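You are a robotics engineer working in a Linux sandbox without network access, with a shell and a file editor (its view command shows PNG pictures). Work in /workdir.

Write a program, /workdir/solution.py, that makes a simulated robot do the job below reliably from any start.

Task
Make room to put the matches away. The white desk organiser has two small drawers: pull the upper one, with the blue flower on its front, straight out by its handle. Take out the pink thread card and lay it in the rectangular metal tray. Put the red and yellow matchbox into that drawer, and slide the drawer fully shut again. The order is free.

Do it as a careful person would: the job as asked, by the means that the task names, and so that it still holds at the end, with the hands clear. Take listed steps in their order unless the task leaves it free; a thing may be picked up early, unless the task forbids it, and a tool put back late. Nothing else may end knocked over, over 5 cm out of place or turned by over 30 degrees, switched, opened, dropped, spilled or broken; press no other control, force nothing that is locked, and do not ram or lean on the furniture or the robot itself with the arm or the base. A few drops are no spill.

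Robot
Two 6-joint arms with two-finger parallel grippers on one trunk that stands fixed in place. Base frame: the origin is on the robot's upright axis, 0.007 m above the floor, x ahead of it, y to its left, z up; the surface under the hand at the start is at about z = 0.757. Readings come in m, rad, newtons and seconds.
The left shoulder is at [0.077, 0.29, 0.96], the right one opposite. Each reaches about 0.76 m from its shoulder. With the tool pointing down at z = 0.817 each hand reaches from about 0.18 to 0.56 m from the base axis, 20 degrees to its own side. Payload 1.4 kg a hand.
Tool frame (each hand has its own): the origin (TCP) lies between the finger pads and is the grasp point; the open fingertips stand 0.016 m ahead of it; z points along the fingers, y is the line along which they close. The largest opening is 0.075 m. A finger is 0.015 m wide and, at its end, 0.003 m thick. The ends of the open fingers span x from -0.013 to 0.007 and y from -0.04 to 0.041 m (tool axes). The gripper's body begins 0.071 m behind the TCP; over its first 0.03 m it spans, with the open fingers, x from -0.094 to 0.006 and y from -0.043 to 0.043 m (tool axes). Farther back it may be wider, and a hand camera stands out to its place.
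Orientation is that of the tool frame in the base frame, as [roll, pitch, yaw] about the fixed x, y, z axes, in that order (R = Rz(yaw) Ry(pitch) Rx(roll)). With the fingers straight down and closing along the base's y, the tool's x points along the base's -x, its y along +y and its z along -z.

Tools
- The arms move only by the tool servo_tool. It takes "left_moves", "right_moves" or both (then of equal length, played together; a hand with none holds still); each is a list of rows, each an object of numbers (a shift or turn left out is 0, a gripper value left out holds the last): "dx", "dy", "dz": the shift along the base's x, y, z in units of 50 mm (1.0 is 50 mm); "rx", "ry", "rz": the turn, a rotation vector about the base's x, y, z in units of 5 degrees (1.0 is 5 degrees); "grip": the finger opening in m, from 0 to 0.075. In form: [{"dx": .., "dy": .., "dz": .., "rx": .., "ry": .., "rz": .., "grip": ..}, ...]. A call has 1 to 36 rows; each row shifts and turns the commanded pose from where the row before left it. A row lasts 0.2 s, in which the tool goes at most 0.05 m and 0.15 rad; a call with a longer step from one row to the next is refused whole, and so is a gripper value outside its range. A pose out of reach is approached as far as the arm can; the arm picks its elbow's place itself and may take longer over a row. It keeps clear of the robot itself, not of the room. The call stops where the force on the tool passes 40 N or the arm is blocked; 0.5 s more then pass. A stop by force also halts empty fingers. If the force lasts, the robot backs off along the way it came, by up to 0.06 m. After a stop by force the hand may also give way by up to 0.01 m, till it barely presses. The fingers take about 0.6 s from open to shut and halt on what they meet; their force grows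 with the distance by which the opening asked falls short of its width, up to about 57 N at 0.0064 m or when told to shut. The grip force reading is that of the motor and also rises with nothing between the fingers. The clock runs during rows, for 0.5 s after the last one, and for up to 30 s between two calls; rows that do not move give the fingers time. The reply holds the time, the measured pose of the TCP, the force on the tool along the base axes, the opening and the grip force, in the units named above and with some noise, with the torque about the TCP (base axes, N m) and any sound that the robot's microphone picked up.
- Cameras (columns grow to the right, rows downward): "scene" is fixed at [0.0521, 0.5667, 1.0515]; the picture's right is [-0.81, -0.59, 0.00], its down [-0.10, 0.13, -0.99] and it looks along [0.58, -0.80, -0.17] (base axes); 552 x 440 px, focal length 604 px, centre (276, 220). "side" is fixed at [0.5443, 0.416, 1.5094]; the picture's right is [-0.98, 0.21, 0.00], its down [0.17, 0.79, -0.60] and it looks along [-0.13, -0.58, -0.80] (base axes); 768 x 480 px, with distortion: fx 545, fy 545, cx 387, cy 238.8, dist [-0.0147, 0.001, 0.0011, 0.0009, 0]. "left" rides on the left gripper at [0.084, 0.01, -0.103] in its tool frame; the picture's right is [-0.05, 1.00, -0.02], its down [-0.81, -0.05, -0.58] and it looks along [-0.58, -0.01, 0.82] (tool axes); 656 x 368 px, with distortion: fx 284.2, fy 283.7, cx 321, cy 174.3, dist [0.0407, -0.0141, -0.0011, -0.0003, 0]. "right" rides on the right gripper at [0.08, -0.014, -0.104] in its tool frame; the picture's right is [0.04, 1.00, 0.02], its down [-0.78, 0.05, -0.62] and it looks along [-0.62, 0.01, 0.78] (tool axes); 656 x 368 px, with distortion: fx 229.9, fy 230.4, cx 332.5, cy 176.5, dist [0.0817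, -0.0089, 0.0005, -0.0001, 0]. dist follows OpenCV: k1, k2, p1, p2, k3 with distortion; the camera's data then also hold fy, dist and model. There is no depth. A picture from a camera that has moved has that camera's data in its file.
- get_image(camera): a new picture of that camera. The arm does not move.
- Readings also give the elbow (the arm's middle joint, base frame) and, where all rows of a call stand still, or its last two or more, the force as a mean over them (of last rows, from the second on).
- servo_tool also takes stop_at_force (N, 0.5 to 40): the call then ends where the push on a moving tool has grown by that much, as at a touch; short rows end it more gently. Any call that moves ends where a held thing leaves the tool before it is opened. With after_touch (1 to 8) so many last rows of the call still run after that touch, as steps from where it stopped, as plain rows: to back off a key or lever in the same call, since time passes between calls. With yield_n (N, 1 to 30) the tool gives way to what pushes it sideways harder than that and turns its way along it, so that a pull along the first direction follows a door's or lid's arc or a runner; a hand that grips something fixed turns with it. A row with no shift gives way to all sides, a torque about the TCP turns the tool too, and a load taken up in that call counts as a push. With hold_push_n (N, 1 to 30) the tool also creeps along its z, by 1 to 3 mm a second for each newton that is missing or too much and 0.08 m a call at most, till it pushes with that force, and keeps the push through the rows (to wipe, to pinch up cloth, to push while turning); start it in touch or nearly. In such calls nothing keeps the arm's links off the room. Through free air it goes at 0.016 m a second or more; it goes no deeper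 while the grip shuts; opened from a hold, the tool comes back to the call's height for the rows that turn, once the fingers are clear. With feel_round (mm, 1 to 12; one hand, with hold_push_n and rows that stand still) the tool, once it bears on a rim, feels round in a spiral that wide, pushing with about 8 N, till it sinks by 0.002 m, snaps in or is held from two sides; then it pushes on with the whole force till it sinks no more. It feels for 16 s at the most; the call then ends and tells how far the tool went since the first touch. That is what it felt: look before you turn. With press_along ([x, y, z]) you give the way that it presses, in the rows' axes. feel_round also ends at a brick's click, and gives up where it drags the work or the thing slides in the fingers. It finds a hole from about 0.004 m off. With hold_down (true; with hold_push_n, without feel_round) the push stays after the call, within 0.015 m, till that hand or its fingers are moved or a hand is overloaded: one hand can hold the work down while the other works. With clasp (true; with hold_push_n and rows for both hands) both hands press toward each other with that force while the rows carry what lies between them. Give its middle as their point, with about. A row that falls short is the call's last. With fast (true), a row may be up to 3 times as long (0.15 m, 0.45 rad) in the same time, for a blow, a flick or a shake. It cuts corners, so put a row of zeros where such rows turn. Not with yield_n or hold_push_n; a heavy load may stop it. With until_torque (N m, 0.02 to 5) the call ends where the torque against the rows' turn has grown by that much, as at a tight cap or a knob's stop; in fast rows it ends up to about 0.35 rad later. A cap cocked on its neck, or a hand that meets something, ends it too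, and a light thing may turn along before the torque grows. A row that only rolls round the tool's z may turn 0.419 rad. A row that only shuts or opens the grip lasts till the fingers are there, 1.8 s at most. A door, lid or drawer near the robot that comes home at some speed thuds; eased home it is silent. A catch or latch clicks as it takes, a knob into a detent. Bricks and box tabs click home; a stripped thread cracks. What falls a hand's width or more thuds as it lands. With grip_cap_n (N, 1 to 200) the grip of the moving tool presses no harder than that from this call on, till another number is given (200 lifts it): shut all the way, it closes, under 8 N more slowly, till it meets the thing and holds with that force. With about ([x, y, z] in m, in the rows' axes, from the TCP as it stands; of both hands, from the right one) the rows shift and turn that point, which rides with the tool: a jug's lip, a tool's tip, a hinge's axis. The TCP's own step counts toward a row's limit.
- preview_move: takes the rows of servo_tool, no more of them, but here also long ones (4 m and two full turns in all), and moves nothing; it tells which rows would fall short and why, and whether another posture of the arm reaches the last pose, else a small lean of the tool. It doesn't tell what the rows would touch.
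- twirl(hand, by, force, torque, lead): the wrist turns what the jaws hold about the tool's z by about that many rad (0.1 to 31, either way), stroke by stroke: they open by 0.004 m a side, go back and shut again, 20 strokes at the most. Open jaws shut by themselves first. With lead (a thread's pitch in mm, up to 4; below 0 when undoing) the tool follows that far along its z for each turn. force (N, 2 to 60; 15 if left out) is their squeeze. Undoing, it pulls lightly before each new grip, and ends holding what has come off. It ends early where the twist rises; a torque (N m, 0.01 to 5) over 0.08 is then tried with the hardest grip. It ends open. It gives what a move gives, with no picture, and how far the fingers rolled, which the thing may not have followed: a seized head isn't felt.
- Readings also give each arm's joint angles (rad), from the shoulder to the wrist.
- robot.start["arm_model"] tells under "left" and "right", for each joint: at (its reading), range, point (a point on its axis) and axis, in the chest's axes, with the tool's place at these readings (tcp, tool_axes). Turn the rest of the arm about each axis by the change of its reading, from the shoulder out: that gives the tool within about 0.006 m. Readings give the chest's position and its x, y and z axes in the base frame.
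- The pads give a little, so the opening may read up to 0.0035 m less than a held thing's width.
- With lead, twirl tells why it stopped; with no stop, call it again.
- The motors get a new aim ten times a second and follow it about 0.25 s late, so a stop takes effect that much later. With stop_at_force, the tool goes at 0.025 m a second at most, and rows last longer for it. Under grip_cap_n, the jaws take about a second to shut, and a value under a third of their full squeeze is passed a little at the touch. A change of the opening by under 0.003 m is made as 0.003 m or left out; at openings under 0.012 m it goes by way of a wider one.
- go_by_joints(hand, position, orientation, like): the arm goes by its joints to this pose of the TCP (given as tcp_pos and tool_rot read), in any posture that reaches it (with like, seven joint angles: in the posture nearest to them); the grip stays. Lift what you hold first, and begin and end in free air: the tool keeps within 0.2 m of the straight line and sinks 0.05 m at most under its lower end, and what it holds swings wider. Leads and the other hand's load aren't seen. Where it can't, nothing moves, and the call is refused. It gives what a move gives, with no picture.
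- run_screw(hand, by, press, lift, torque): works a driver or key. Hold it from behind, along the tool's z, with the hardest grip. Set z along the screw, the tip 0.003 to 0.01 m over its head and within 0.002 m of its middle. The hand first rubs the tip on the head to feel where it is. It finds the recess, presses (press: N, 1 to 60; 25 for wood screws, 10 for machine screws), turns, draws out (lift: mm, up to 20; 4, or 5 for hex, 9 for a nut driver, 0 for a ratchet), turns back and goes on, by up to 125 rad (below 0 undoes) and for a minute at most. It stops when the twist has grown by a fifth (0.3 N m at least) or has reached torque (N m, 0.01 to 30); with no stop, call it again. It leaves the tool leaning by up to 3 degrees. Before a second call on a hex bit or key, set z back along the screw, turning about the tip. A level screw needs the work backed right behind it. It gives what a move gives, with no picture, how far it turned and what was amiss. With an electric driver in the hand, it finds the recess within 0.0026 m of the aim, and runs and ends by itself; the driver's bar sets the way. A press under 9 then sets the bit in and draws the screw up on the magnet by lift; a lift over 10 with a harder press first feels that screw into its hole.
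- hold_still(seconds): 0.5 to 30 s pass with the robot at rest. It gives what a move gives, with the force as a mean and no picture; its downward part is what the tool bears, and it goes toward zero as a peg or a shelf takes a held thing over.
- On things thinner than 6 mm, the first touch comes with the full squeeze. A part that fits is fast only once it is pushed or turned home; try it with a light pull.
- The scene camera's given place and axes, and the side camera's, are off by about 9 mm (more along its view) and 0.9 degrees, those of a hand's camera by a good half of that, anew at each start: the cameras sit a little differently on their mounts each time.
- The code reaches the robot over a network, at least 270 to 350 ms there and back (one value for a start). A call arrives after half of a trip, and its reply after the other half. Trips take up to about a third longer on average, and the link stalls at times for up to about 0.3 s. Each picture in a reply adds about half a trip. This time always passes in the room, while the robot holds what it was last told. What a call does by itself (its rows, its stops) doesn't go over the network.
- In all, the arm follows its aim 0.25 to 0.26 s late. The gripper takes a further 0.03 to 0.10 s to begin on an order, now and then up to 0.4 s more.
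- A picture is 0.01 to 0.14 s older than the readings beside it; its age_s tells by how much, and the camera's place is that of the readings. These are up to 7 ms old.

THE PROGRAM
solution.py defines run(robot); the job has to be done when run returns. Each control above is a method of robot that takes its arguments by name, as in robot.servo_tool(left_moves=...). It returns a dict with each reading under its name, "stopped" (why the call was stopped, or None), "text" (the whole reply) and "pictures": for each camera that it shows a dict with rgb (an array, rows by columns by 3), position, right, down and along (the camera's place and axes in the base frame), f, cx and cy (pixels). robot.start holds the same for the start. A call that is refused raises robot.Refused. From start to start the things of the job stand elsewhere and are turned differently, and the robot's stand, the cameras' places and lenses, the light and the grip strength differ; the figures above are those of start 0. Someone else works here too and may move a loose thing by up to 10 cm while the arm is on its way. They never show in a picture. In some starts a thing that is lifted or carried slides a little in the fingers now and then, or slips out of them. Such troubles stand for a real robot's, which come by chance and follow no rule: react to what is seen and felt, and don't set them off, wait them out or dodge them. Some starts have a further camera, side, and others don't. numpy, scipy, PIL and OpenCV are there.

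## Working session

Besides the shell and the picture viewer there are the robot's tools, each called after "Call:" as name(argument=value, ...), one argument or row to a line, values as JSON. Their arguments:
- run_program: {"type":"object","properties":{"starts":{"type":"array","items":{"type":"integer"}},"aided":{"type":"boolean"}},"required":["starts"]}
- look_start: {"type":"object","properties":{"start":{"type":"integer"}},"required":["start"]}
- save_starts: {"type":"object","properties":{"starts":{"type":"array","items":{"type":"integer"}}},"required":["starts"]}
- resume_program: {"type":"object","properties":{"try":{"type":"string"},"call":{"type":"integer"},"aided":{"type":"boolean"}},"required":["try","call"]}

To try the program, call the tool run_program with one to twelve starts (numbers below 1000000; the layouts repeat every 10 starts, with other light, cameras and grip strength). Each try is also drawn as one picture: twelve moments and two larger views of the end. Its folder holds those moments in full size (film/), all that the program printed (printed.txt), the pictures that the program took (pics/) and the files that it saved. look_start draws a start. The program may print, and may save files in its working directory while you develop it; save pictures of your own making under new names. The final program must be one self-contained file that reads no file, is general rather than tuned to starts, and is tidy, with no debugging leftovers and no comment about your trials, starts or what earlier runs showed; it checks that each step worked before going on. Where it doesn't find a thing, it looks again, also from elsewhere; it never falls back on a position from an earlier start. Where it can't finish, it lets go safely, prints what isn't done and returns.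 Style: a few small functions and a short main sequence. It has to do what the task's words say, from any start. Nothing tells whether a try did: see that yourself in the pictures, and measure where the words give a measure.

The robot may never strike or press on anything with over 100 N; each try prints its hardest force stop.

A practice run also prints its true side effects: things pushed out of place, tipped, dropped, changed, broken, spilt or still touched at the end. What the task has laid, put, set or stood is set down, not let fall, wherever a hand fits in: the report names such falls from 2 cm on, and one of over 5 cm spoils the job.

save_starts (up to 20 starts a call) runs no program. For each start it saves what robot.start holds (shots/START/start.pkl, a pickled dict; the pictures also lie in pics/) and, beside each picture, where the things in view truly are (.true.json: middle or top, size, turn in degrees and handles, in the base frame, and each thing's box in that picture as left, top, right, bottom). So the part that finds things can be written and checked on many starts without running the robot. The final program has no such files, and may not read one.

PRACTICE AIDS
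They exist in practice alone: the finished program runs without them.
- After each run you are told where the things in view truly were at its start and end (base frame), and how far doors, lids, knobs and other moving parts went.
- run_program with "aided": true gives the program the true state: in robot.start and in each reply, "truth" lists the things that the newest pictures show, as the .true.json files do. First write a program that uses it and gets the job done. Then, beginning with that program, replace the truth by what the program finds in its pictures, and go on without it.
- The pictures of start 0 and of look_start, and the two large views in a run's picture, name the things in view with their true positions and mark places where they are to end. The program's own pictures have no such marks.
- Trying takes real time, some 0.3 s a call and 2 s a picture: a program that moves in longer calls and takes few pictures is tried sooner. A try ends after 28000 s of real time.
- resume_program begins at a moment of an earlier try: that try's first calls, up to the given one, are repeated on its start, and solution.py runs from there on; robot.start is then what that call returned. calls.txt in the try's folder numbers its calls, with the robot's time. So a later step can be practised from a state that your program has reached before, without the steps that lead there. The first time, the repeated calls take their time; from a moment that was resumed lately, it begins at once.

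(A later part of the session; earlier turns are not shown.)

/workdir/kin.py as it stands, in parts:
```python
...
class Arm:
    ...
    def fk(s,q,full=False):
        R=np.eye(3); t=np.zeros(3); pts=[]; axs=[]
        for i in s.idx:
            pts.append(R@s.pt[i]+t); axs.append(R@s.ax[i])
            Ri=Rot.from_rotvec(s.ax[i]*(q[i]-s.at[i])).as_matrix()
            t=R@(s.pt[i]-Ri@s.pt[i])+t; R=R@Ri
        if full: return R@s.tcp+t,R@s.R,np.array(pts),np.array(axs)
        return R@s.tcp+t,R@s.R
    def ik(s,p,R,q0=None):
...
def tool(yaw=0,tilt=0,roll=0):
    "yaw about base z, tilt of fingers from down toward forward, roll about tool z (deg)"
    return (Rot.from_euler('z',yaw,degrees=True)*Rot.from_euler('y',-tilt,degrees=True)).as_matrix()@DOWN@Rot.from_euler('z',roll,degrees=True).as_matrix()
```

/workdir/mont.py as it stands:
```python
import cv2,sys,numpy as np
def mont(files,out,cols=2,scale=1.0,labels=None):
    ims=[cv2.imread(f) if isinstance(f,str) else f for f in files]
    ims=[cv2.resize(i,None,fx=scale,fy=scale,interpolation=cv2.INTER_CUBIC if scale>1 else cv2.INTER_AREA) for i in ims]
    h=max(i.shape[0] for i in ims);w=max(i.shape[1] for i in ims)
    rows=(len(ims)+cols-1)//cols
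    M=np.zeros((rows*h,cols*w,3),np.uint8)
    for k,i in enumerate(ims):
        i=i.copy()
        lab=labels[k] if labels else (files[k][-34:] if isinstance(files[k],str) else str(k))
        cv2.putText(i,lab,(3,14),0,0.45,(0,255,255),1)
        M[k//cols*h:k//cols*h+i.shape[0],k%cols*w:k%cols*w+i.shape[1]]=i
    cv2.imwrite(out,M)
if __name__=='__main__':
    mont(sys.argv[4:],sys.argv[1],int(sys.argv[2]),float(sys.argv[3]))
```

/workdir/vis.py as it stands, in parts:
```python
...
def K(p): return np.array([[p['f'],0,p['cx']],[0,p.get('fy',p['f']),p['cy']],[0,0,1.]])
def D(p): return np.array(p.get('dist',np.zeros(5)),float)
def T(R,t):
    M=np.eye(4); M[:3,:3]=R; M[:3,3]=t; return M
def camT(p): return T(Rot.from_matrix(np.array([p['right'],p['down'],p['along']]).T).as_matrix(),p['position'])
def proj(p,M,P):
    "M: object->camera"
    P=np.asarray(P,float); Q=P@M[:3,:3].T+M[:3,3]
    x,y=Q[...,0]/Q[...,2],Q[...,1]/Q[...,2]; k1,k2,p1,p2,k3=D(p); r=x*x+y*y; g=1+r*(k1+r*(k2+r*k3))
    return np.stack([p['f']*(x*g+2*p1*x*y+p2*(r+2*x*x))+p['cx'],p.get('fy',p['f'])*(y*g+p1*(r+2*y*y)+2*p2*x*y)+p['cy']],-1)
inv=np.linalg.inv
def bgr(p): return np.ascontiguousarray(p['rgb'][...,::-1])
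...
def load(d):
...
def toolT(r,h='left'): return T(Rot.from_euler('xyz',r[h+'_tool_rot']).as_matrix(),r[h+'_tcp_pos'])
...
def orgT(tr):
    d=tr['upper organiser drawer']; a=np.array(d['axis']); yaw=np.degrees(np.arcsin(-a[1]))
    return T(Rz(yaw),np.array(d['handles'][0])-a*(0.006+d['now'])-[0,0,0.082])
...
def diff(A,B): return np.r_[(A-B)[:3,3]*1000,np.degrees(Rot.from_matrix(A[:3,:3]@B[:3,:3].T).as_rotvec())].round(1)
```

View /workdir/v/a.png

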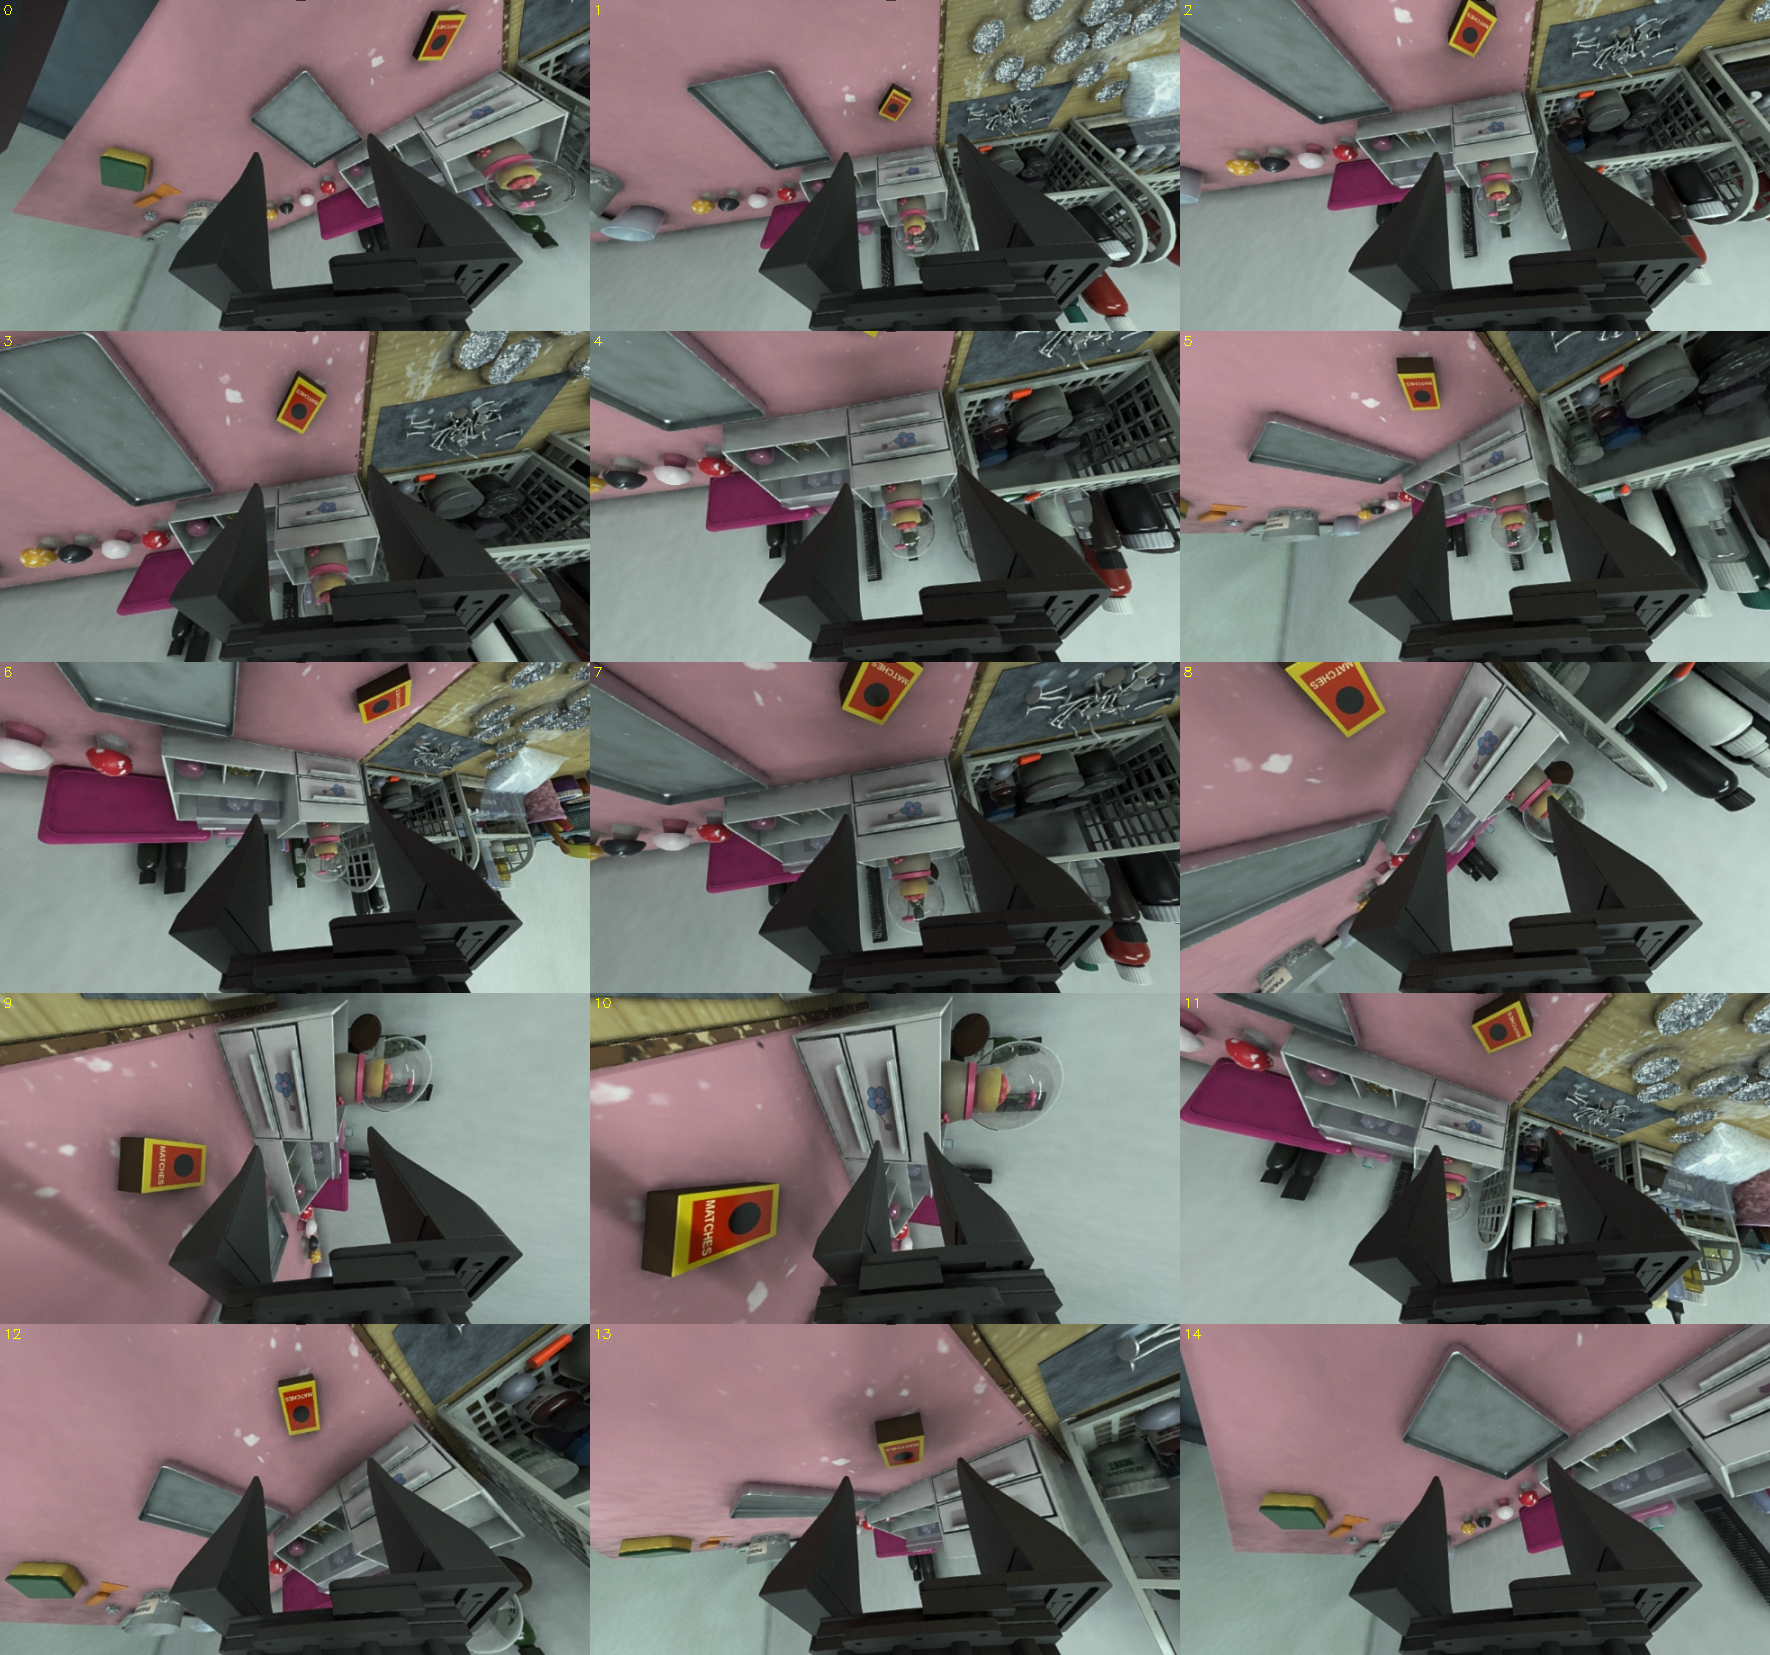

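```bash
cd /workdir; cat > fit1.py <<'E'
from vis import *
from scipy import ndimage as ndi
def sample(im,uv): return ndi.map_coordinates(im,[uv[...,1],uv[...,0]],order=1)
def twist(x): return T(Rot.from_rotvec(x[3:6]).as_matrix(),x[:3])
def segs(lines,step=0.005):
    P=[];Dn=[]
    for a,b in np.array(lines,float)/1000:
        n=max(3,int(np.linalg.norm(b-a)/step)); t=(np.arange(n)+.5)/n
        P.append(a+t[:,None]*(b-a)); Dn.append(np.tile((b-a)/np.linalg.norm(b-a),(n,1)))
    return np.vstack(P),np.vstack(Dn)
DARK=segs([((0,61.5,4),(0,61.5,85)),((0,-61.5,4),(0,-61.5,85)),((0,60,86),(0,-60,86)),((0,60,2.5),(0,-60,2.5)),((0,60,43.3),(0,-60,43.3))])
BRIGHT=segs([((1.2,62,118),(1.2,-62,118)),((1.2,-68,41),(1.2,-228,41)),((5,-63.7,118),(115,-63.7,118)),((5,63.7,118),(115,63.7,118))])
def maps(p):
    g=cv2.GaussianBlur(p['rgb'].astype(np.float32).mean(2),(0,0),0.7); k=np.ones((7,7),np.uint8)
    cl=cv2.morphologyEx(g,cv2.MORPH_CLOSE,k); op=cv2.morphologyEx(g,cv2.MORPH_OPEN,k)
    return (cl-g)/(cl+20),(g-op)/(g+20)
def snap(p,M,P,Dn,im,reach,th):
    u=proj(p,M,P); t=proj(p,M,P+1e-3*Dn)-u; n=t[:,::-1]*[1,-1]/np.linalg.norm(t,axis=1)[:,None]
    s=np.arange(-reach,reach+.01,.25)
    prof=ndi.gaussian_filter1d(sample(im,u[:,None]+s[:,None]*n[:,None]),3,axis=1)
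    k=(prof*np.exp(-.5*(s/reach)**2*0.3)).argmax(1); ok=(prof.max(1)>th)&(k>0)&(k<len(s)-1)
    return P[ok],(u+s[k,None]*n)[ok],n[ok]
def refine(p,M,sets,reaches=(5,3,2,2)):
    for reach in reaches:
        P,u,n=map(np.vstack,zip(*[snap(p,M,*s,im,reach,th) for s,im,th in sets]))
        f=lambda x:np.r_[((proj(p,M@twist(x),P)-u)*n).sum(1),x[:3]*20,x[3:]*5]
        r=least_squares(f,np.zeros(6),loss='cauchy',f_scale=reach/5,x_scale=[.01]*3+[.05]*3); M=M@twist(r.x)
    return M,(abs(r.fun[:-6])<.7).sum()/sum(len(s[0][0]) for s in sets)
FL=np.array([0,.0095,.063])
def flowers(p):
    c=cv2.GaussianBlur(p['rgb'].astype(np.float32),(0,0),1)+8
    b=np.log(c[...,2]/c[...,0]); b=cv2.morphologyEx(b,cv2.MORPH_TOPHAT,np.ones((61,61),np.uint8))
    b2=np.log(c[...,2]/c[...,1]); b2=b2-np.median(b2)
    m=cv2.morphologyEx(((b>.3)&(b2>.08)&(c[...,2]>60)).astype(np.uint8),cv2.MORPH_CLOSE,np.ones((5,5),np.uint8))
    n,lab,st,ce=cv2.connectedComponentsWithStats(m)
    return [ce[i] for i in range(1,n) if st[i,4]>25]
def ray(p,uv): return np.r_[cv2.undistortPoints(np.array(uv,float).reshape(1,1,2),K(p),D(p)).ravel(),1]
def find_org(p,O):
    M0=inv(camT(p))@O; dk,br=maps(p); f0=M0[:3,:3]@FL+M0[:3,3]; best=(0,M0)
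    sm=cv2.GaussianBlur(np.minimum(dk,.3),(0,0),1.5)
    for c in flowers(p):
        v=ray(p,c); v/=np.linalg.norm(v)
        if v@f0/np.linalg.norm(f0)<np.cos(.2): continue
        R0=Rot.align_vectors([v],[f0])[0].as_matrix()@M0[:3,:3]; H=[]
        for s in np.arange(.88,1.13,.02):
            for a in np.arange(-8,8.1,1.5):
                R=Rot.from_rotvec(v*np.radians(a)).as_matrix()@R0
                M=T(R,v*s*np.linalg.norm(f0)-R@FL); H.append((sample(sm,proj(p,M,DARK[0])).mean(),M))
        M=max(H,key=lambda h:h[0])[1]
        M,q=refine(p,M,[(DARK,dk,.08)],(5,3))
        M,q=refine(p,M,[(DARK,dk,.08),(BRIGHT,br,.05)])
        if q>best[0]: best=(q,M)
    return best
def draw(p,M,sets,s=1):
    im=cv2.resize(bgr(p),None,fx=s,fy=s,interpolation=cv2.INTER_CUBIC)
    for P in sets:
        for u in proj(p,M,P):
            if np.all(abs(u)<3000): cv2.circle(im,tuple(((u+.5)*s).astype(int)),1,(0,255,0),-1)
    return im
def tips(pics,M):
    g=np.max([cv2.GaussianBlur(p['rgb'].astype(np.float32).max(2),(0,0),.7) for p in pics],0); out=[]
    for sg in(-1,1):
        a,b=proj(pics[0],M,[[0.002,sg*.039,.016],[-.008,sg*.039,-.01]]); d=(a-b)/np.linalg.norm(a-b)
        s,t=np.meshgrid(np.arange(-40,40,.25),np.arange(-40,40,.25),indexing='ij')
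        uv=a+s[...,None]*d+t[...,None]*d[::-1]*[1,-1]; w=sample(g,uv)
        lo,hi=np.percentile(w,[3,70]); lab,n=ndi.label(w<lo+.4*(hi-lo))
        m=lab==np.bincount(lab[0][lab[0]>0]).argmax()
        e=m&(s>s[m].max()-1.5); out.append(uv[e].mean(0))
    return np.array(out)
if __name__=='__main__':
    res={}
    for d in sorted(glob.glob('runs/00[34]*')):
        V=load(d); M=inv(camT(V[0][1]))@toolT(V[0][2])
        tp=tips([v[1] for v in V[:5]],M); out=[]
        for tag,p,r,tr in V:
            O=orgT(tr); q,Mo=find_org(p,O)
            if q>.5: out.append((q,Mo,r,O,camT(p)))
        res[d]=(tp,M,{k:v for k,v in p.items() if k!='rgb'},out)
        print(d,[round(float(o[0]),2) for o in out])
    pickle.dump(res,open('fit1.pkl','wb'))
E
time python3 fit1.py; cat > m3.py <<'E'
from fit1 import *
res=pickle.load(open('fit1.pkl','rb'))
# mean tip position in the tool frame (z fixed at 0.016)
A=[]
for d,(tp,M,p,out) in res.items():
    C=inv(M); P=[]
    for u in tp:
        v=C[:3,:3]@ray(p,u); P.append(C[:3,3]+v*(0.016-C[2,3])/v[2])
    P=np.array(P)*1000; A.append([P[:,0].mean(),P[:,1].mean(),P[1,0]-P[0,0],P[1,1]-P[0,1]]); print(d,np.round(A[-1],1))
print(np.mean(A,0),np.std(A,0))
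E
python3 m3.py
```

```text
runs/003_start1 [0.79, 0.89, 0.55, 0.62, 0.75, 0.73, 0.73, 0.79, 0.73]
runs/003_start10 [0.5, 0.74, 0.5, 0.5, 0.55, 0.62, 0.57]
runs/003_start2 [0.55, 0.56, 0.78, 0.81, 0.8, 0.69, 0.81, 0.5]
runs/003_start3 [0.8, 0.57, 0.8, 0.69, 0.65, 0.73]
runs/003_start4 [0.56, 0.75, 0.58, 0.77, 0.69]
runs/003_start5 [0.63, 0.58, 0.68, 0.59, 0.69, 0.65, 0.63]
runs/003_start6 [0.56, 0.73, 0.78, 0.56, 0.81, 0.65, 0.67, 0.63, 0.52, 0.75, 0.51, 0.7]
runs/003_start7 [0.54, 0.73, 0.51, 0.75, 0.64, 0.65, 0.57, 0.69, 0.56]
runs/003_start8 [0.52, 0.53, 0.63, 0.75, 0.73, 0.67, 0.64, 0.59, 0.76, 0.55, 0.6]
runs/003_start9 [0.66, 0.56, 0.65, 0.67, 0.53, 0.52, 0.54, 0.58, 0.53]
runs/004_start11 [0.6, 0.73, 0.52, 0.59, 0.78, 0.81, 0.61, 0.59, 0.82, 0.79, 0.8, 0.69, 0.72]
runs/004_start12 [0.6, 0.75, 0.73, 0.74, 0.59, 0.58, 0.71, 0.71, 0.73, 0.6, 0.77]
runs/004_start13 [0.74, 0.63, 0.74, 0.58, 0.74, 0.55, 0.59, 0.66, 0.76, 0.86, 0.68, 0.73, 0.57, 0.57]
runs/004_start15 [0.54, 0.65, 0.7, 0.65, 0.67, 0.79, 0.66, 0.53, 0.74, 0.79, 0.8, 0.66, 0.78, 0.6]
runs/004_start19 [0.52, 0.69, 0.76, 0.8, 0.7, 0.6, 0.8, 0.71, 0.68, 0.54, 0.81, 0.58]
runs/004_start20 [0.63, 0.67, 0.71, 0.69, 0.89, 0.71, 0.58, 0.84, 0.76, 0.73, 0.58, 0.79, 0.51]
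runs/003_start1 [ 3.4 -6.5 -0.1 76.3]
runs/003_start10 [13.4  2.9 -0.2 78.3]
runs/003_start2 [ 2.7  0.8  0.6 78.5]
runs/003_start3 [ 6.2  1.8  0.1 75.6]
runs/003_start4 [-0.6 -0.2  0.4 78.7]
runs/003_start5 [ 3.4 -9.9 -0.2 77.1]
runs/003_start6 [ 3.  -2.8 -0.2 81. ]
runs/003_start7 [-0.9 -6.1  0.7 81.7]
runs/003_start8 [ 2.6 -4.3  0.2 74.2]
runs/003_start9 [-1.7 -1.3  0.8 80.1]
runs/004_start11 [ 3.4 -1.3  0.1 81.6]
runs/004_start12 [ 2.6 -1.6 -0.5 80.9]
runs/004_start13 [ 4.4 -0.8  0.8 78.6]
runs/004_start15 [ 2.2 -3.7 -0.6 83.9]
runs/004_start19 [ 6.3  6.5  0.1 82. ]
runs/004_start20 [ 4.5 -4.  -0.4 80.8]
[ 3.4244 -1.9058  0.0914 79.3295] [3.3739 3.8486 0.4376 2.5531]
real	0m14.952s
user	0m14.635s
sys	0m0.341s
```

```bash
cd /workdir; cat > m4.py <<'E'
from fit1 import *
from kin import Arm
res=pickle.load(open('fit1.pkl','rb'))
TIP=np.array([[.003,-.039,.016],[.003,.039,.016]])
for d,(tp,M,p,out) in res.items():
    if '004' not in d: continue
    x=least_squares(lambda x:(proj(p,M,TIP+x)-tp).ravel(),np.zeros(3),x_scale=.01).x
    M2=M@twist(np.r_[x,0,0,0]); print(d,x*1000)
    for q,Mo,r,O,C in out:
        if q<.68: continue
        Tt=O@inv(Mo)@M2; Tr=toolT(r)
        E=inv(Tr)@Tt
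        print('  q',np.array(r['left_joint angles'])[[0,1,3,4,5,6]].round(2),'base',diff(Tt,Tr),'tool',diff(E,np.eye(4)))
E
python3 m4.py
```

```text
runs/004_start11 [ 3.9247 -0.9833 -5.3031]
  q [0.78 0.51 1.12 1.37 1.6  0.27] base [-4.5 -5.9  3.   0.8 -2.   1.3] tool [ 0.6 -7.3 -3.  -1.9 -1.4 -1. ]
  q [0.32 0.66 1.18 1.21 1.6  0.32] base [-5.  -3.6  1.7  1.8 -1.8  0.8] tool [ 4.9 -3.6 -2.2 -1.8 -1.8 -0.6]
  q [0.37 0.29 1.79 0.49 1.77 0.31] base [-7.  -1.4  3.5  0.8 -1.8  1.6] tool [ 3.9 -1.4 -6.8 -1.5 -1.8 -0.8]
  q [0.37 0.36 1.92 0.3  1.78 0.31] base [-7.5 -2.6  3.8  0.8 -1.5  1.2] tool [ 4.1 -2.5 -7.4 -1.4 -1.5 -0.6]
  q [ 0.52  0.22  2.23 -0.19  1.99 -0.46] base [-8.1  1.8  5.7 -0.1 -1.3  1.8] tool [ 1.4  1.3 -9.9 -1.9  0.1 -1.1]
  q [ 0.62  0.52  2.49 -1.07  2.15 -1.35] base [-11.7   3.4   7.   -0.6  -2.4   2.2] tool [  3.3   3.1 -13.3  -2.4   1.9  -1.2]
  q [ 0.54  0.68  2.32 -1.06  2.09 -1.38] base [-12.1   1.    7.1  -0.4  -2.1   2.1] tool [  1.1   3.1 -13.7  -2.1   1.8  -1. ]
  q [0.36 0.14 1.96 0.54 1.75 0.83] base [-8.2 -3.8  1.6  0.7 -2.2  1. ] tool [ 7.4 -0.2 -5.5  0.1 -2.5 -0.5]
runs/004_start12 [ 2.5525 -1.27   -4.2415]
  q [0.38 0.21 1.7  0.84 1.72 0.35] base [-8.   4.4 -6.4 -1.7  3.3  1.1] tool [ 9.9  4.4  2.5  1.1  3.3 -1.7]
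  q [0.05 0.55 1.31 1.18 1.58 0.06] base [-4.7  0.7  1.2 -2.7  2.7  2.2] tool [ 4.5  0.7 -1.7  2.5  2.8 -2.5]
  q [0.06 0.18 1.89 0.47 1.6  0.05] base [-6.3  2.4 -8.6 -3.3  2.9  0.6] tool [10.1  2.4  3.6  2.4  2.9 -2.4]
  q [0.06 0.22 2.03 0.27 1.62 0.05] base [-7.1 -0.2 -7.7 -3.1  3.3  0.4] tool [10.3 -0.2  2.1  2.3  3.3 -2.2]
  q [ 0.18  0.05  2.38 -0.22  1.72 -0.68] base [ -4.    4.8 -15.5  -2.6   3.3  -0.2] tool [13.9 -7.1  5.9  3.5  1.2 -2. ]
  q [ 0.26  0.4   2.71 -1.22  1.82 -1.49] base [  5.1   6.1 -14.2  -1.7   3.7  -1.8] tool [  6.2 -12.    9.2   3.7  -2.2  -1. ]
  q [0.   0.02 2.05 0.54 1.58 0.52] base [-6.9 -2.6 -6.2 -3.1  2.6  0.9] tool [ 9.2  2.3  1.8  0.6  3.3 -2.4]
runs/004_start13 [ 1.9246 -0.6729 -0.826 ]
  q [0.79 0.5  1.13 1.37 1.6  0.27] base [ 1.3 11.7  2.7  4.1  0.4 -5. ] tool [ 4.2 10.8 -3.5 -2.6  2.4  5.4]
  q [0.38 0.22 1.69 0.84 1.72 0.34] base [-6.   5.8 -4.5  4.6  1.8 -4.4] tool [ 7.3  5.8  1.6 -2.4  1.8  5.9]
  q [0.4  0.42 1.63 0.54 1.79 0.34] base [-5.7  5.6 -6.3  5.6  1.9 -3.3] tool [ 8.2  5.6  2.1 -2.8  1.9  5.9]
  q [ 0.54  0.33  2.08 -0.14  2.01 -0.45] base [-1.1  7.2 -5.1  6.6  2.1 -2. ] tool [ 8.5  1.7  2.1 -0.1  3.   6.6]
  q [ 0.63  0.58  2.34 -0.97  2.17 -1.34] base [ 3.1  3.2 -3.7  7.1  1.8 -0.5] tool [ 3.2 -2.6  4.1  1.8  1.7  6.9]
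  q [ 0.56  0.72  2.16 -0.96  2.11 -1.37] base [ 2.3 -0.3 -4.6  6.9  2.1 -1.1] tool [-0.3 -3.7  3.6  2.1  1.1  6.9]
  q [0.4  0.25 1.83 0.58 1.77 0.86] base [-9.   4.  -6.7  5.2  1.9 -4.3] tool [ 7.7  9.   1.3 -3.   0.5  6.3]
runs/004_start15 [ 4.9786 -2.7063 -8.3898]
  q [0.39 0.26 1.48 1.28 1.62 0.38] base [-138.   -35.6 -123.7    0.1  -30.     6. ] tool [153.3 -36.1 104.   -1.  -30.   -5.9]
  q [0.27 0.32 1.77 0.48 1.72 0.23] base [-6.5  0.3  2.4 -0.9 -0.9 -0.1] tool [ 4.   0.4 -5.6  0.8 -0.9 -0.4]
  q [0.28 0.38 1.9  0.28 1.74 0.24] base [-7.3 -1.3  2.6 -0.8 -0.6  0.1] tool [ 4.5 -1.3 -6.3  0.6 -0.6 -0.5]
  q [ 0.41  0.23  2.22 -0.21  1.9  -0.53] base [-6.4  2.4  4.4 -0.5  0.2  0.1] tool [ 1.9  1.6 -7.8  0.3 -0.  -0.5]
  q [ 0.5   0.53  2.5  -1.1   2.05 -1.4 ] base [-6.7  3.4  7.4 -0.  -0.2  0.7] tool [ 3.4  5.  -8.6 -0.2  0.6 -0.2]
  q [0.25 0.16 1.95 0.53 1.7  0.74] base [-7.7 -4.1  2.2 -0.8 -1.4  0. ] tool [ 6.9 -0.7 -5.7  1.2 -0.9 -0.4]
runs/004_start19 [ 7.1294  6.3677 -5.8565]
  q [0.38 0.22 1.68 0.85 1.72 0.35] base [-8.2  0.1 -1.1 -1.2  1.1  1.5] tool [ 7.9  0.1 -2.3  0.5  1.1 -1.8]
  q [0.19 0.81 0.93 1.31 1.6  0.2 ] base [-5.2 -0.   1.1 -0.8  1.   2.1] tool [ 5.   0.  -1.6  0.6  1.  -2.2]
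  q [0.22 0.39 1.66 0.51 1.69 0.19] base [-6.5  1.8 -2.7 -1.4  1.1  1.4] tool [ 6.8  1.9 -1.4  0.4  1.1 -2. ]
  q [-0.05  0.25  1.83  0.52  1.26 -0.49] base [-8.4 -1.  -2.7 -1.6  1.   2.1] tool [ 7.1 -5.1 -1.7  0.4  0.1 -2.8]
  q [0.22 0.45 1.78 0.32 1.7  0.18] base [-6.9  1.5 -2.6 -1.5  1.2  1.2] tool [ 7.2  1.5 -1.8  0.5  1.2 -1.8]
  q [ 0.34  0.28  2.15 -0.21  1.85 -0.58] base [-3.6  5.  -5.4 -1.6  2.1  0.8] tool [ 8.2 -1.   0.2  1.7  1.2 -1.7]
  q [ 0.42  0.55  2.44 -1.08  1.97 -1.43] base [-0.8  6.1 -4.4 -1.2  1.4  0.3] tool [ 6.1 -4.4  0.6  1.4 -0.  -1.3]
  q [0.19 0.22 1.86 0.55 1.67 0.67] base [-7.5 -1.5 -2.1 -1.5  0.5  1.3] tool [ 7.4  2.4 -2.   0.3  0.8 -1.8]
runs/004_start20 [ 4.4403 -3.7275 -4.223 ]
  q [0.38 0.22 1.68 0.85 1.72 0.35] base [-6.   4.9 -1.8  2.2  1.2 -4.3] tool [ 6.2  4.9 -0.8 -0.2  1.3  4.8]
  q [0.4  1.   0.53 1.48 1.61 0.4 ] base [-3.1  4.8  1.   1.3  0.2 -4.1] tool [ 2.9  4.8 -1.5 -0.7  0.3  4.3]
  q [0.47 0.51 1.43 0.66 1.83 0.4 ] base [-5.1  4.8 -3.1  3.5  1.5 -3.4] tool [ 6.   4.8 -0.2 -1.   1.5  4.7]
  q [ 0.24  0.24  1.81  0.51  1.42 -0.23] base [-4.   3.4 -3.1  2.8  0.5 -3.1] tool [ 6.1  0.9 -0.4 -0.   1.8  3.8]
  q [0.47 0.55 1.58 0.47 1.84 0.4 ] base [-6.   4.1 -3.9  3.6  1.4 -3.2] tool [ 7.2  4.1 -0.1 -1.1  1.4  4.7]
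  q [ 0.6   0.41  1.9  -0.02  2.05 -0.4 ] base [-1.   5.4 -2.   4.9  2.  -2.2] tool [5.4 2.3 0.4 0.6 2.2 5.3]
  q [ 0.69  0.59  2.19 -0.81  2.22 -1.32] base [ 1.4  2.5  0.   5.6  1.6 -0.6] tool [2.5 0.5 1.3 1.6 1.2 5.5]
  q [0.47 0.34 1.65 0.67 1.81 0.93] base [-7.7  0.7 -4.2  3.4  1.1 -3.5] tool [ 7.3  4.9 -0.2 -1.5  0.4  4.8]
```

```bash
cd /workdir; cat > m5.py <<'E'
from fit1 import *
from kin import Arm
import sys
res=pickle.load(open('fit1.pkl','rb'))
TIP=np.array([[.003,-.0395,.016],[.003,.0395,.016]])
data=[]
for d,(tp,M,p,out) in res.items():
    x=least_squares(lambda x:(proj(p,M,TIP+x)-tp).ravel(),np.zeros(3),x_scale=.01).x
    M2=M@twist(np.r_[x,0,0,0])
    A=Arm(pickle.load(open(d+'/log.pkl','rb'))[0][1],'left'); obs=[]
    for q,Mo,r,O,C in out:
        Tt=O@inv(Mo)@M2; Tr=toolT(r)
        if q<.62 or np.linalg.norm(diff(Tt,Tr)[:3])>30: continue
        pp,RR,pts,axs=A.fk(r['left_joint angles'],True)
        J=np.c_[np.cross(axs,pp-pts),axs].T
        # gravity torques of rough masses
        ms=[(pts[2],.9,2),(pts[3],.9,3),((pts[5]+pts[4])/2,.6,4),((pts[5]*2+pp)/3,.7,5)]
        tau=np.array([sum(axs[j]@np.cross(c-pts[j],[0,0,-9.8*m]) for c,m,k in ms if j<k) for j in range(6)])
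        obs.append((inv(Mo)@M2,Tr,J,tau,np.linalg.norm(Mo[:3,3]),np.linalg.norm(pp-Tr[:3,3])))
    data.append((d,O,obs))
print('fk err',max(o[5] for d,O,obs in data for o in obs))
def resid(x,g,O,obs,raw=False):
    Ow=O@twist(np.r_[x[:3],0,0,x[3]]); out=[]
    for X,Tr,J,tau,dist,_ in obs:
        Tt=Ow@X@twist(np.r_[g[:3]+x[10:13],x[13:16]])
        e=np.r_[(Tt-Tr)[:3,3],Rot.from_matrix(Tt[:3,:3]@Tr[:3,:3].T).as_rotvec()]-J@(x[4:10]+tau*np.r_[0,g[3:7],0])
        out.append(e if raw else e/np.r_[[.001]*3,[.006]*3]/(dist/.22)**2)
    if raw: return np.array(out)*np.r_[[1000]*3,[57.3]*3]
    return np.r_[np.ravel(out),x[:3]/float(sys.argv[1]),x[3]/.01,x[4:10]/.05,x[10:13]/.001,x[13:16]/.008]
n=len(data)
def f(z): return np.concatenate([resid(z[7+16*i:23+16*i],z[:7],O,obs) for i,(d,O,obs) in enumerate(data)])
z=np.zeros(7+16*n)
for it in range(3):
    r0=f(z); Jm=np.array([(f(z+1e-6*e)-r0)/1e-6 for e in np.eye(len(z))]).T if it==0 else Jm
    w=1/np.sqrt(1+(r0/2)**2) if it else np.ones(len(r0))
    z=z-np.linalg.lstsq(Jm*w[:,None],r0*w,rcond=None)[0]
print('global',z[:7]*1000)
al=[]
for i,(d,O,obs) in enumerate(data):
    x=z[7+16*i:23+16*i]; e=resid(x,z[:7],O,obs,True); al+=list(e)
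    print(d[5:],len(obs),'O',(x[:3]*1000).round(1),'dq',np.degrees(x[4:10]).round(1),'rms',np.sqrt((e**2).mean(0)).round(1))
print(np.median(np.abs(al),0))
E
python3 m5.py 0.001; python3 m5.py 0.02
```

```text
fk err 0.0011304283001548163
global [ -2.5006  -1.1837  -0.0223  -0.0677  -0.1684   9.8386 -26.3795]
003_start1 8 O [ 0.4 -0.   0.1] dq [ 0.7 -2.1  1.9 -1.7  1.8  1.4] rms [7.1 2.1 2.2 0.3 1.9 0.7]
fk err 0.0011304283001548163
global [ -2.482   -1.127    0.0302   0.0829  -0.14     9.3016 -24.6626]
003_start1 8 O [5.9 1.5 0.3] dq [ 0.4 -1.3  0.9 -1.6  1.7  1.2] rms [7.4 2.3 2.1 0.3 1.9 0.7]Traceback (most recent call last):
  File "/workdir/m5.py", line 40, in <module>
    x=z[7+16*i:23+16*i]; e=resid(x,z[:7],O,obs,True); al+=list(e)
                           ~~~~~^^^^^^^^^^^^^^^^^^^^
  File "/workdir/m5.py", line 28, in resid
    if raw: return np.array(out)*np.r_[[1000]*3,[57.3]*3]
                   ~~~~~~~~~~~~~^~~~~~~~~~~~~~~~~~~~~~~~~
ValueError: operands could not be broadcast together with shapes (0,) (6,) 
Traceback (most recent call last):
  File "/workdir/m5.py", line 40, in <module>
    x=z[7+16*i:23+16*i]; e=resid(x,z[:7],O,obs,True); al+=list(e)
                           ~~~~~^^^^^^^^^^^^^^^^^^^^
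  File "/workdir/m5.py", line 28, in resid
    if raw: return np.array(out)*np.r_[[1000]*3,[57.3]*3]
                   ~~~~~~~~~~~~~^~~~~~~~~~~~~~~~~~~~~~~~~
ValueError: operands could not be broadcast together with shapes (0,) (6,) 
```

```bash
cd /workdir; sed -i 's/    data.append((d,O,obs))/    if len(obs)>=4: data.append((d,O,obs))/; s/if q<.62 or/if q<(.62 if "004" in d else .67) or np.linalg.norm(Mo[:3,3])>.34 or/' m5.py; python3 m5.py 0.001; python3 m5.py 0.02
```

```text
fk err 0.0011304283001548163
global [ -3.2354  -1.4773   1.3019   0.1122   0.2013  12.1533 -18.3581]
003_start1 5 O [ 0.5 -0.  -0. ] dq [ 0.9 -1.6  1.4 -1.9  2.   1.6] rms [0.9 1.7 1.2 0.1 0.4 0.2]
004_start11 6 O [ 0.8 -0.1  0.3] dq [ 1.3 -1.   1.2 -2.1  2.4  1.2] rms [1.2 0.7 0.9 0.3 0.4 0.2]
004_start12 5 O [-0.8 -0.  -0.3] dq [-1.3  1.8 -1.8  2.  -3.   1.7] rms [1.2 0.9 2.1 0.2 0.2 0.2]
004_start13 5 O [-0.8  0.3 -0.3] dq [ 0.5  1.7 -2.4  2.6  1.2 -5.1] rms [0.6 1.7 1.2 0.3 0.3 0.4]
004_start15 6 O [ 0.4  0.1 -0.1] dq [ 0.3 -1.1  1.2 -1.7 -0.   0. ] rms [0.9 0.6 1.1 0.2 0.2 0.2]
004_start19 5 O [-0.2  0.  -0.1] dq [-0.5  0.4 -0.6  0.4 -0.9  1.6] rms [0.4 0.5 0.3 0.2 0.3 0.1]
004_start20 5 O [-0.5  0.2 -0.3] dq [ 0.1  1.1 -1.4  1.1  0.3 -4.4] rms [1.2 0.5 0.9 0.1 0.4 0.1]
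[0.4862 0.5353 0.5719 0.1472 0.2221 0.1267]
fk err 0.0011304283001548163
global [-3.163  -1.5513  1.0331 -0.0558  0.0495 10.6986 -8.1503]
003_start1 5 O [ 9.8  2.7 -2.4] dq [ 0.3  0.1 -0.3 -1.9  1.7  1.3] rms [0.4 0.8 0.5 0.2 0.3 0.2]
004_start11 6 O [9.2 2.6 0.6] dq [ 0.5 -0.  -0.2 -2.   1.9  0.6] rms [0.6 1.  0.2 0.2 0.3 0.2]
004_start12 5 O [-13.   -2.3   1.2] dq [-0.6 -0.4  0.9  2.1 -2.8  1.9] rms [0.6 0.9 0.5 0.1 0.2 0.2]
004_start13 5 O [-12.1   4.2   0.4] dq [ 1.  -0.   0.3  2.4  1.8 -4.4] rms [0.2 1.  0.4 0.1 0.2 0.3]
004_start15 6 O [ 6.2  4.5 -3.3] dq [-0.4  0.2  0.1 -1.8 -0.3 -0.2] rms [0.4 0.8 0.5 0.1 0.2 0.1]
004_start19 5 O [-1.6  0.4 -1.2] dq [-0.4  0.3 -0.1  0.4 -0.9  1.7] rms [0.4 0.5 0.3 0.1 0.3 0.1]
004_start20 5 O [-4.6  4.8 -1.2] dq [-0.1  0.4 -0.1  1.   0.5 -4.3] rms [0.5 0.7 0.3 0.1 0.4 0.1]
[0.2699 0.6595 0.2255 0.0738 0.15   0.0893]
```

```bash
cd /workdir; python3 -c "
from kin import *
s=pickle.load(open('shots/0/start.pkl','rb')); A=Arm(s,'left')
H=[(0.609,0.104,-6),(0.57,0.277,6),(0.544,0.232,4),(0.614,0.212,1),(0.53,0.3,-5),(0.65,0.07,6),(0.53,0.08,6)]
print(H)
for yaw in (0,10,20,28):
  for tilt in (76,80,84):
    o=[]
    for x,y,a in H:
      m=[]
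      for z in (0.835,0.855):
       for pull in (0,0.085,0.115):
        q,e,mm=A.ik(np.array([x-pull-0.01,y,z]),tool(a+yaw,tilt,90)); m.append(mm if e<1e-3 else -e*5)
      m=np.array(m).reshape(2,3).min(0)
      o.append('%5.2f %5.2f|'%(min(m[:2]),m[2]))
    print('%2d'%yaw,tilt,*o)
"
```

```text
[(0.609, 0.104, -6), (0.57, 0.277, 6), (0.544, 0.232, 4), (0.614, 0.212, 1), (0.53, 0.3, -5), (0.65, 0.07, 6), (0.53, 0.08, 6)]
 0 76  0.32  0.26| -0.01 -0.05| -0.02 -0.05|  0.18  0.09| -0.11 -0.15|  0.66  0.61|  0.49  0.50|
 0 80  0.18  0.11| -0.07 -0.11| -0.08 -0.11|  0.03 -0.03| -0.17 -0.21|  0.51  0.45|  0.30  0.30|
 0 84  0.05 -0.01| -0.13 -0.17| -0.14 -0.16| -0.05 -0.09| -0.23 -0.27|  0.37  0.30|  0.11  0.08|
10 76  0.46  0.41|  0.10  0.01|  0.12  0.06|  0.30  0.23| -0.08 -0.12|  0.57  0.53|  0.40  0.35|
10 80  0.31  0.25| -0.02 -0.06| -0.02 -0.04|  0.15  0.07| -0.14 -0.18|  0.54  0.50|  0.37  0.31|
10 84  0.16  0.09| -0.08 -0.11| -0.08 -0.10|  0.00 -0.03| -0.20 -0.24|  0.52  0.46|  0.33  0.28|
20 76  0.60  0.55|  0.29  0.22|  0.35  0.32|  0.47  0.41| -0.03 -0.07|  0.41  0.37|  0.28  0.24|
20 80  0.48  0.44|  0.11  0.03|  0.15  0.10|  0.30  0.23| -0.09 -0.12|  0.37  0.33|  0.22  0.18|
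20 84  0.30  0.25| -0.02 -0.05| -0.02 -0.03|  0.14  0.06| -0.15 -0.18|  0.34  0.30|  0.18  0.13|
28 76  0.46  0.42|  0.47  0.43|  0.44  0.39|  0.54  0.50|  0.05 -0.01|  0.30  0.27|  0.22  0.21|
28 80  0.43  0.39|  0.28  0.22|  0.37  0.35|  0.46  0.41| -0.04 -0.07|  0.25  0.22|  0.15  0.14|
28 84  0.41  0.36|  0.07  0.00|  0.12  0.09|  0.27  0.20| -0.10 -0.13|  0.21  0.18|  0.08  0.07|
```

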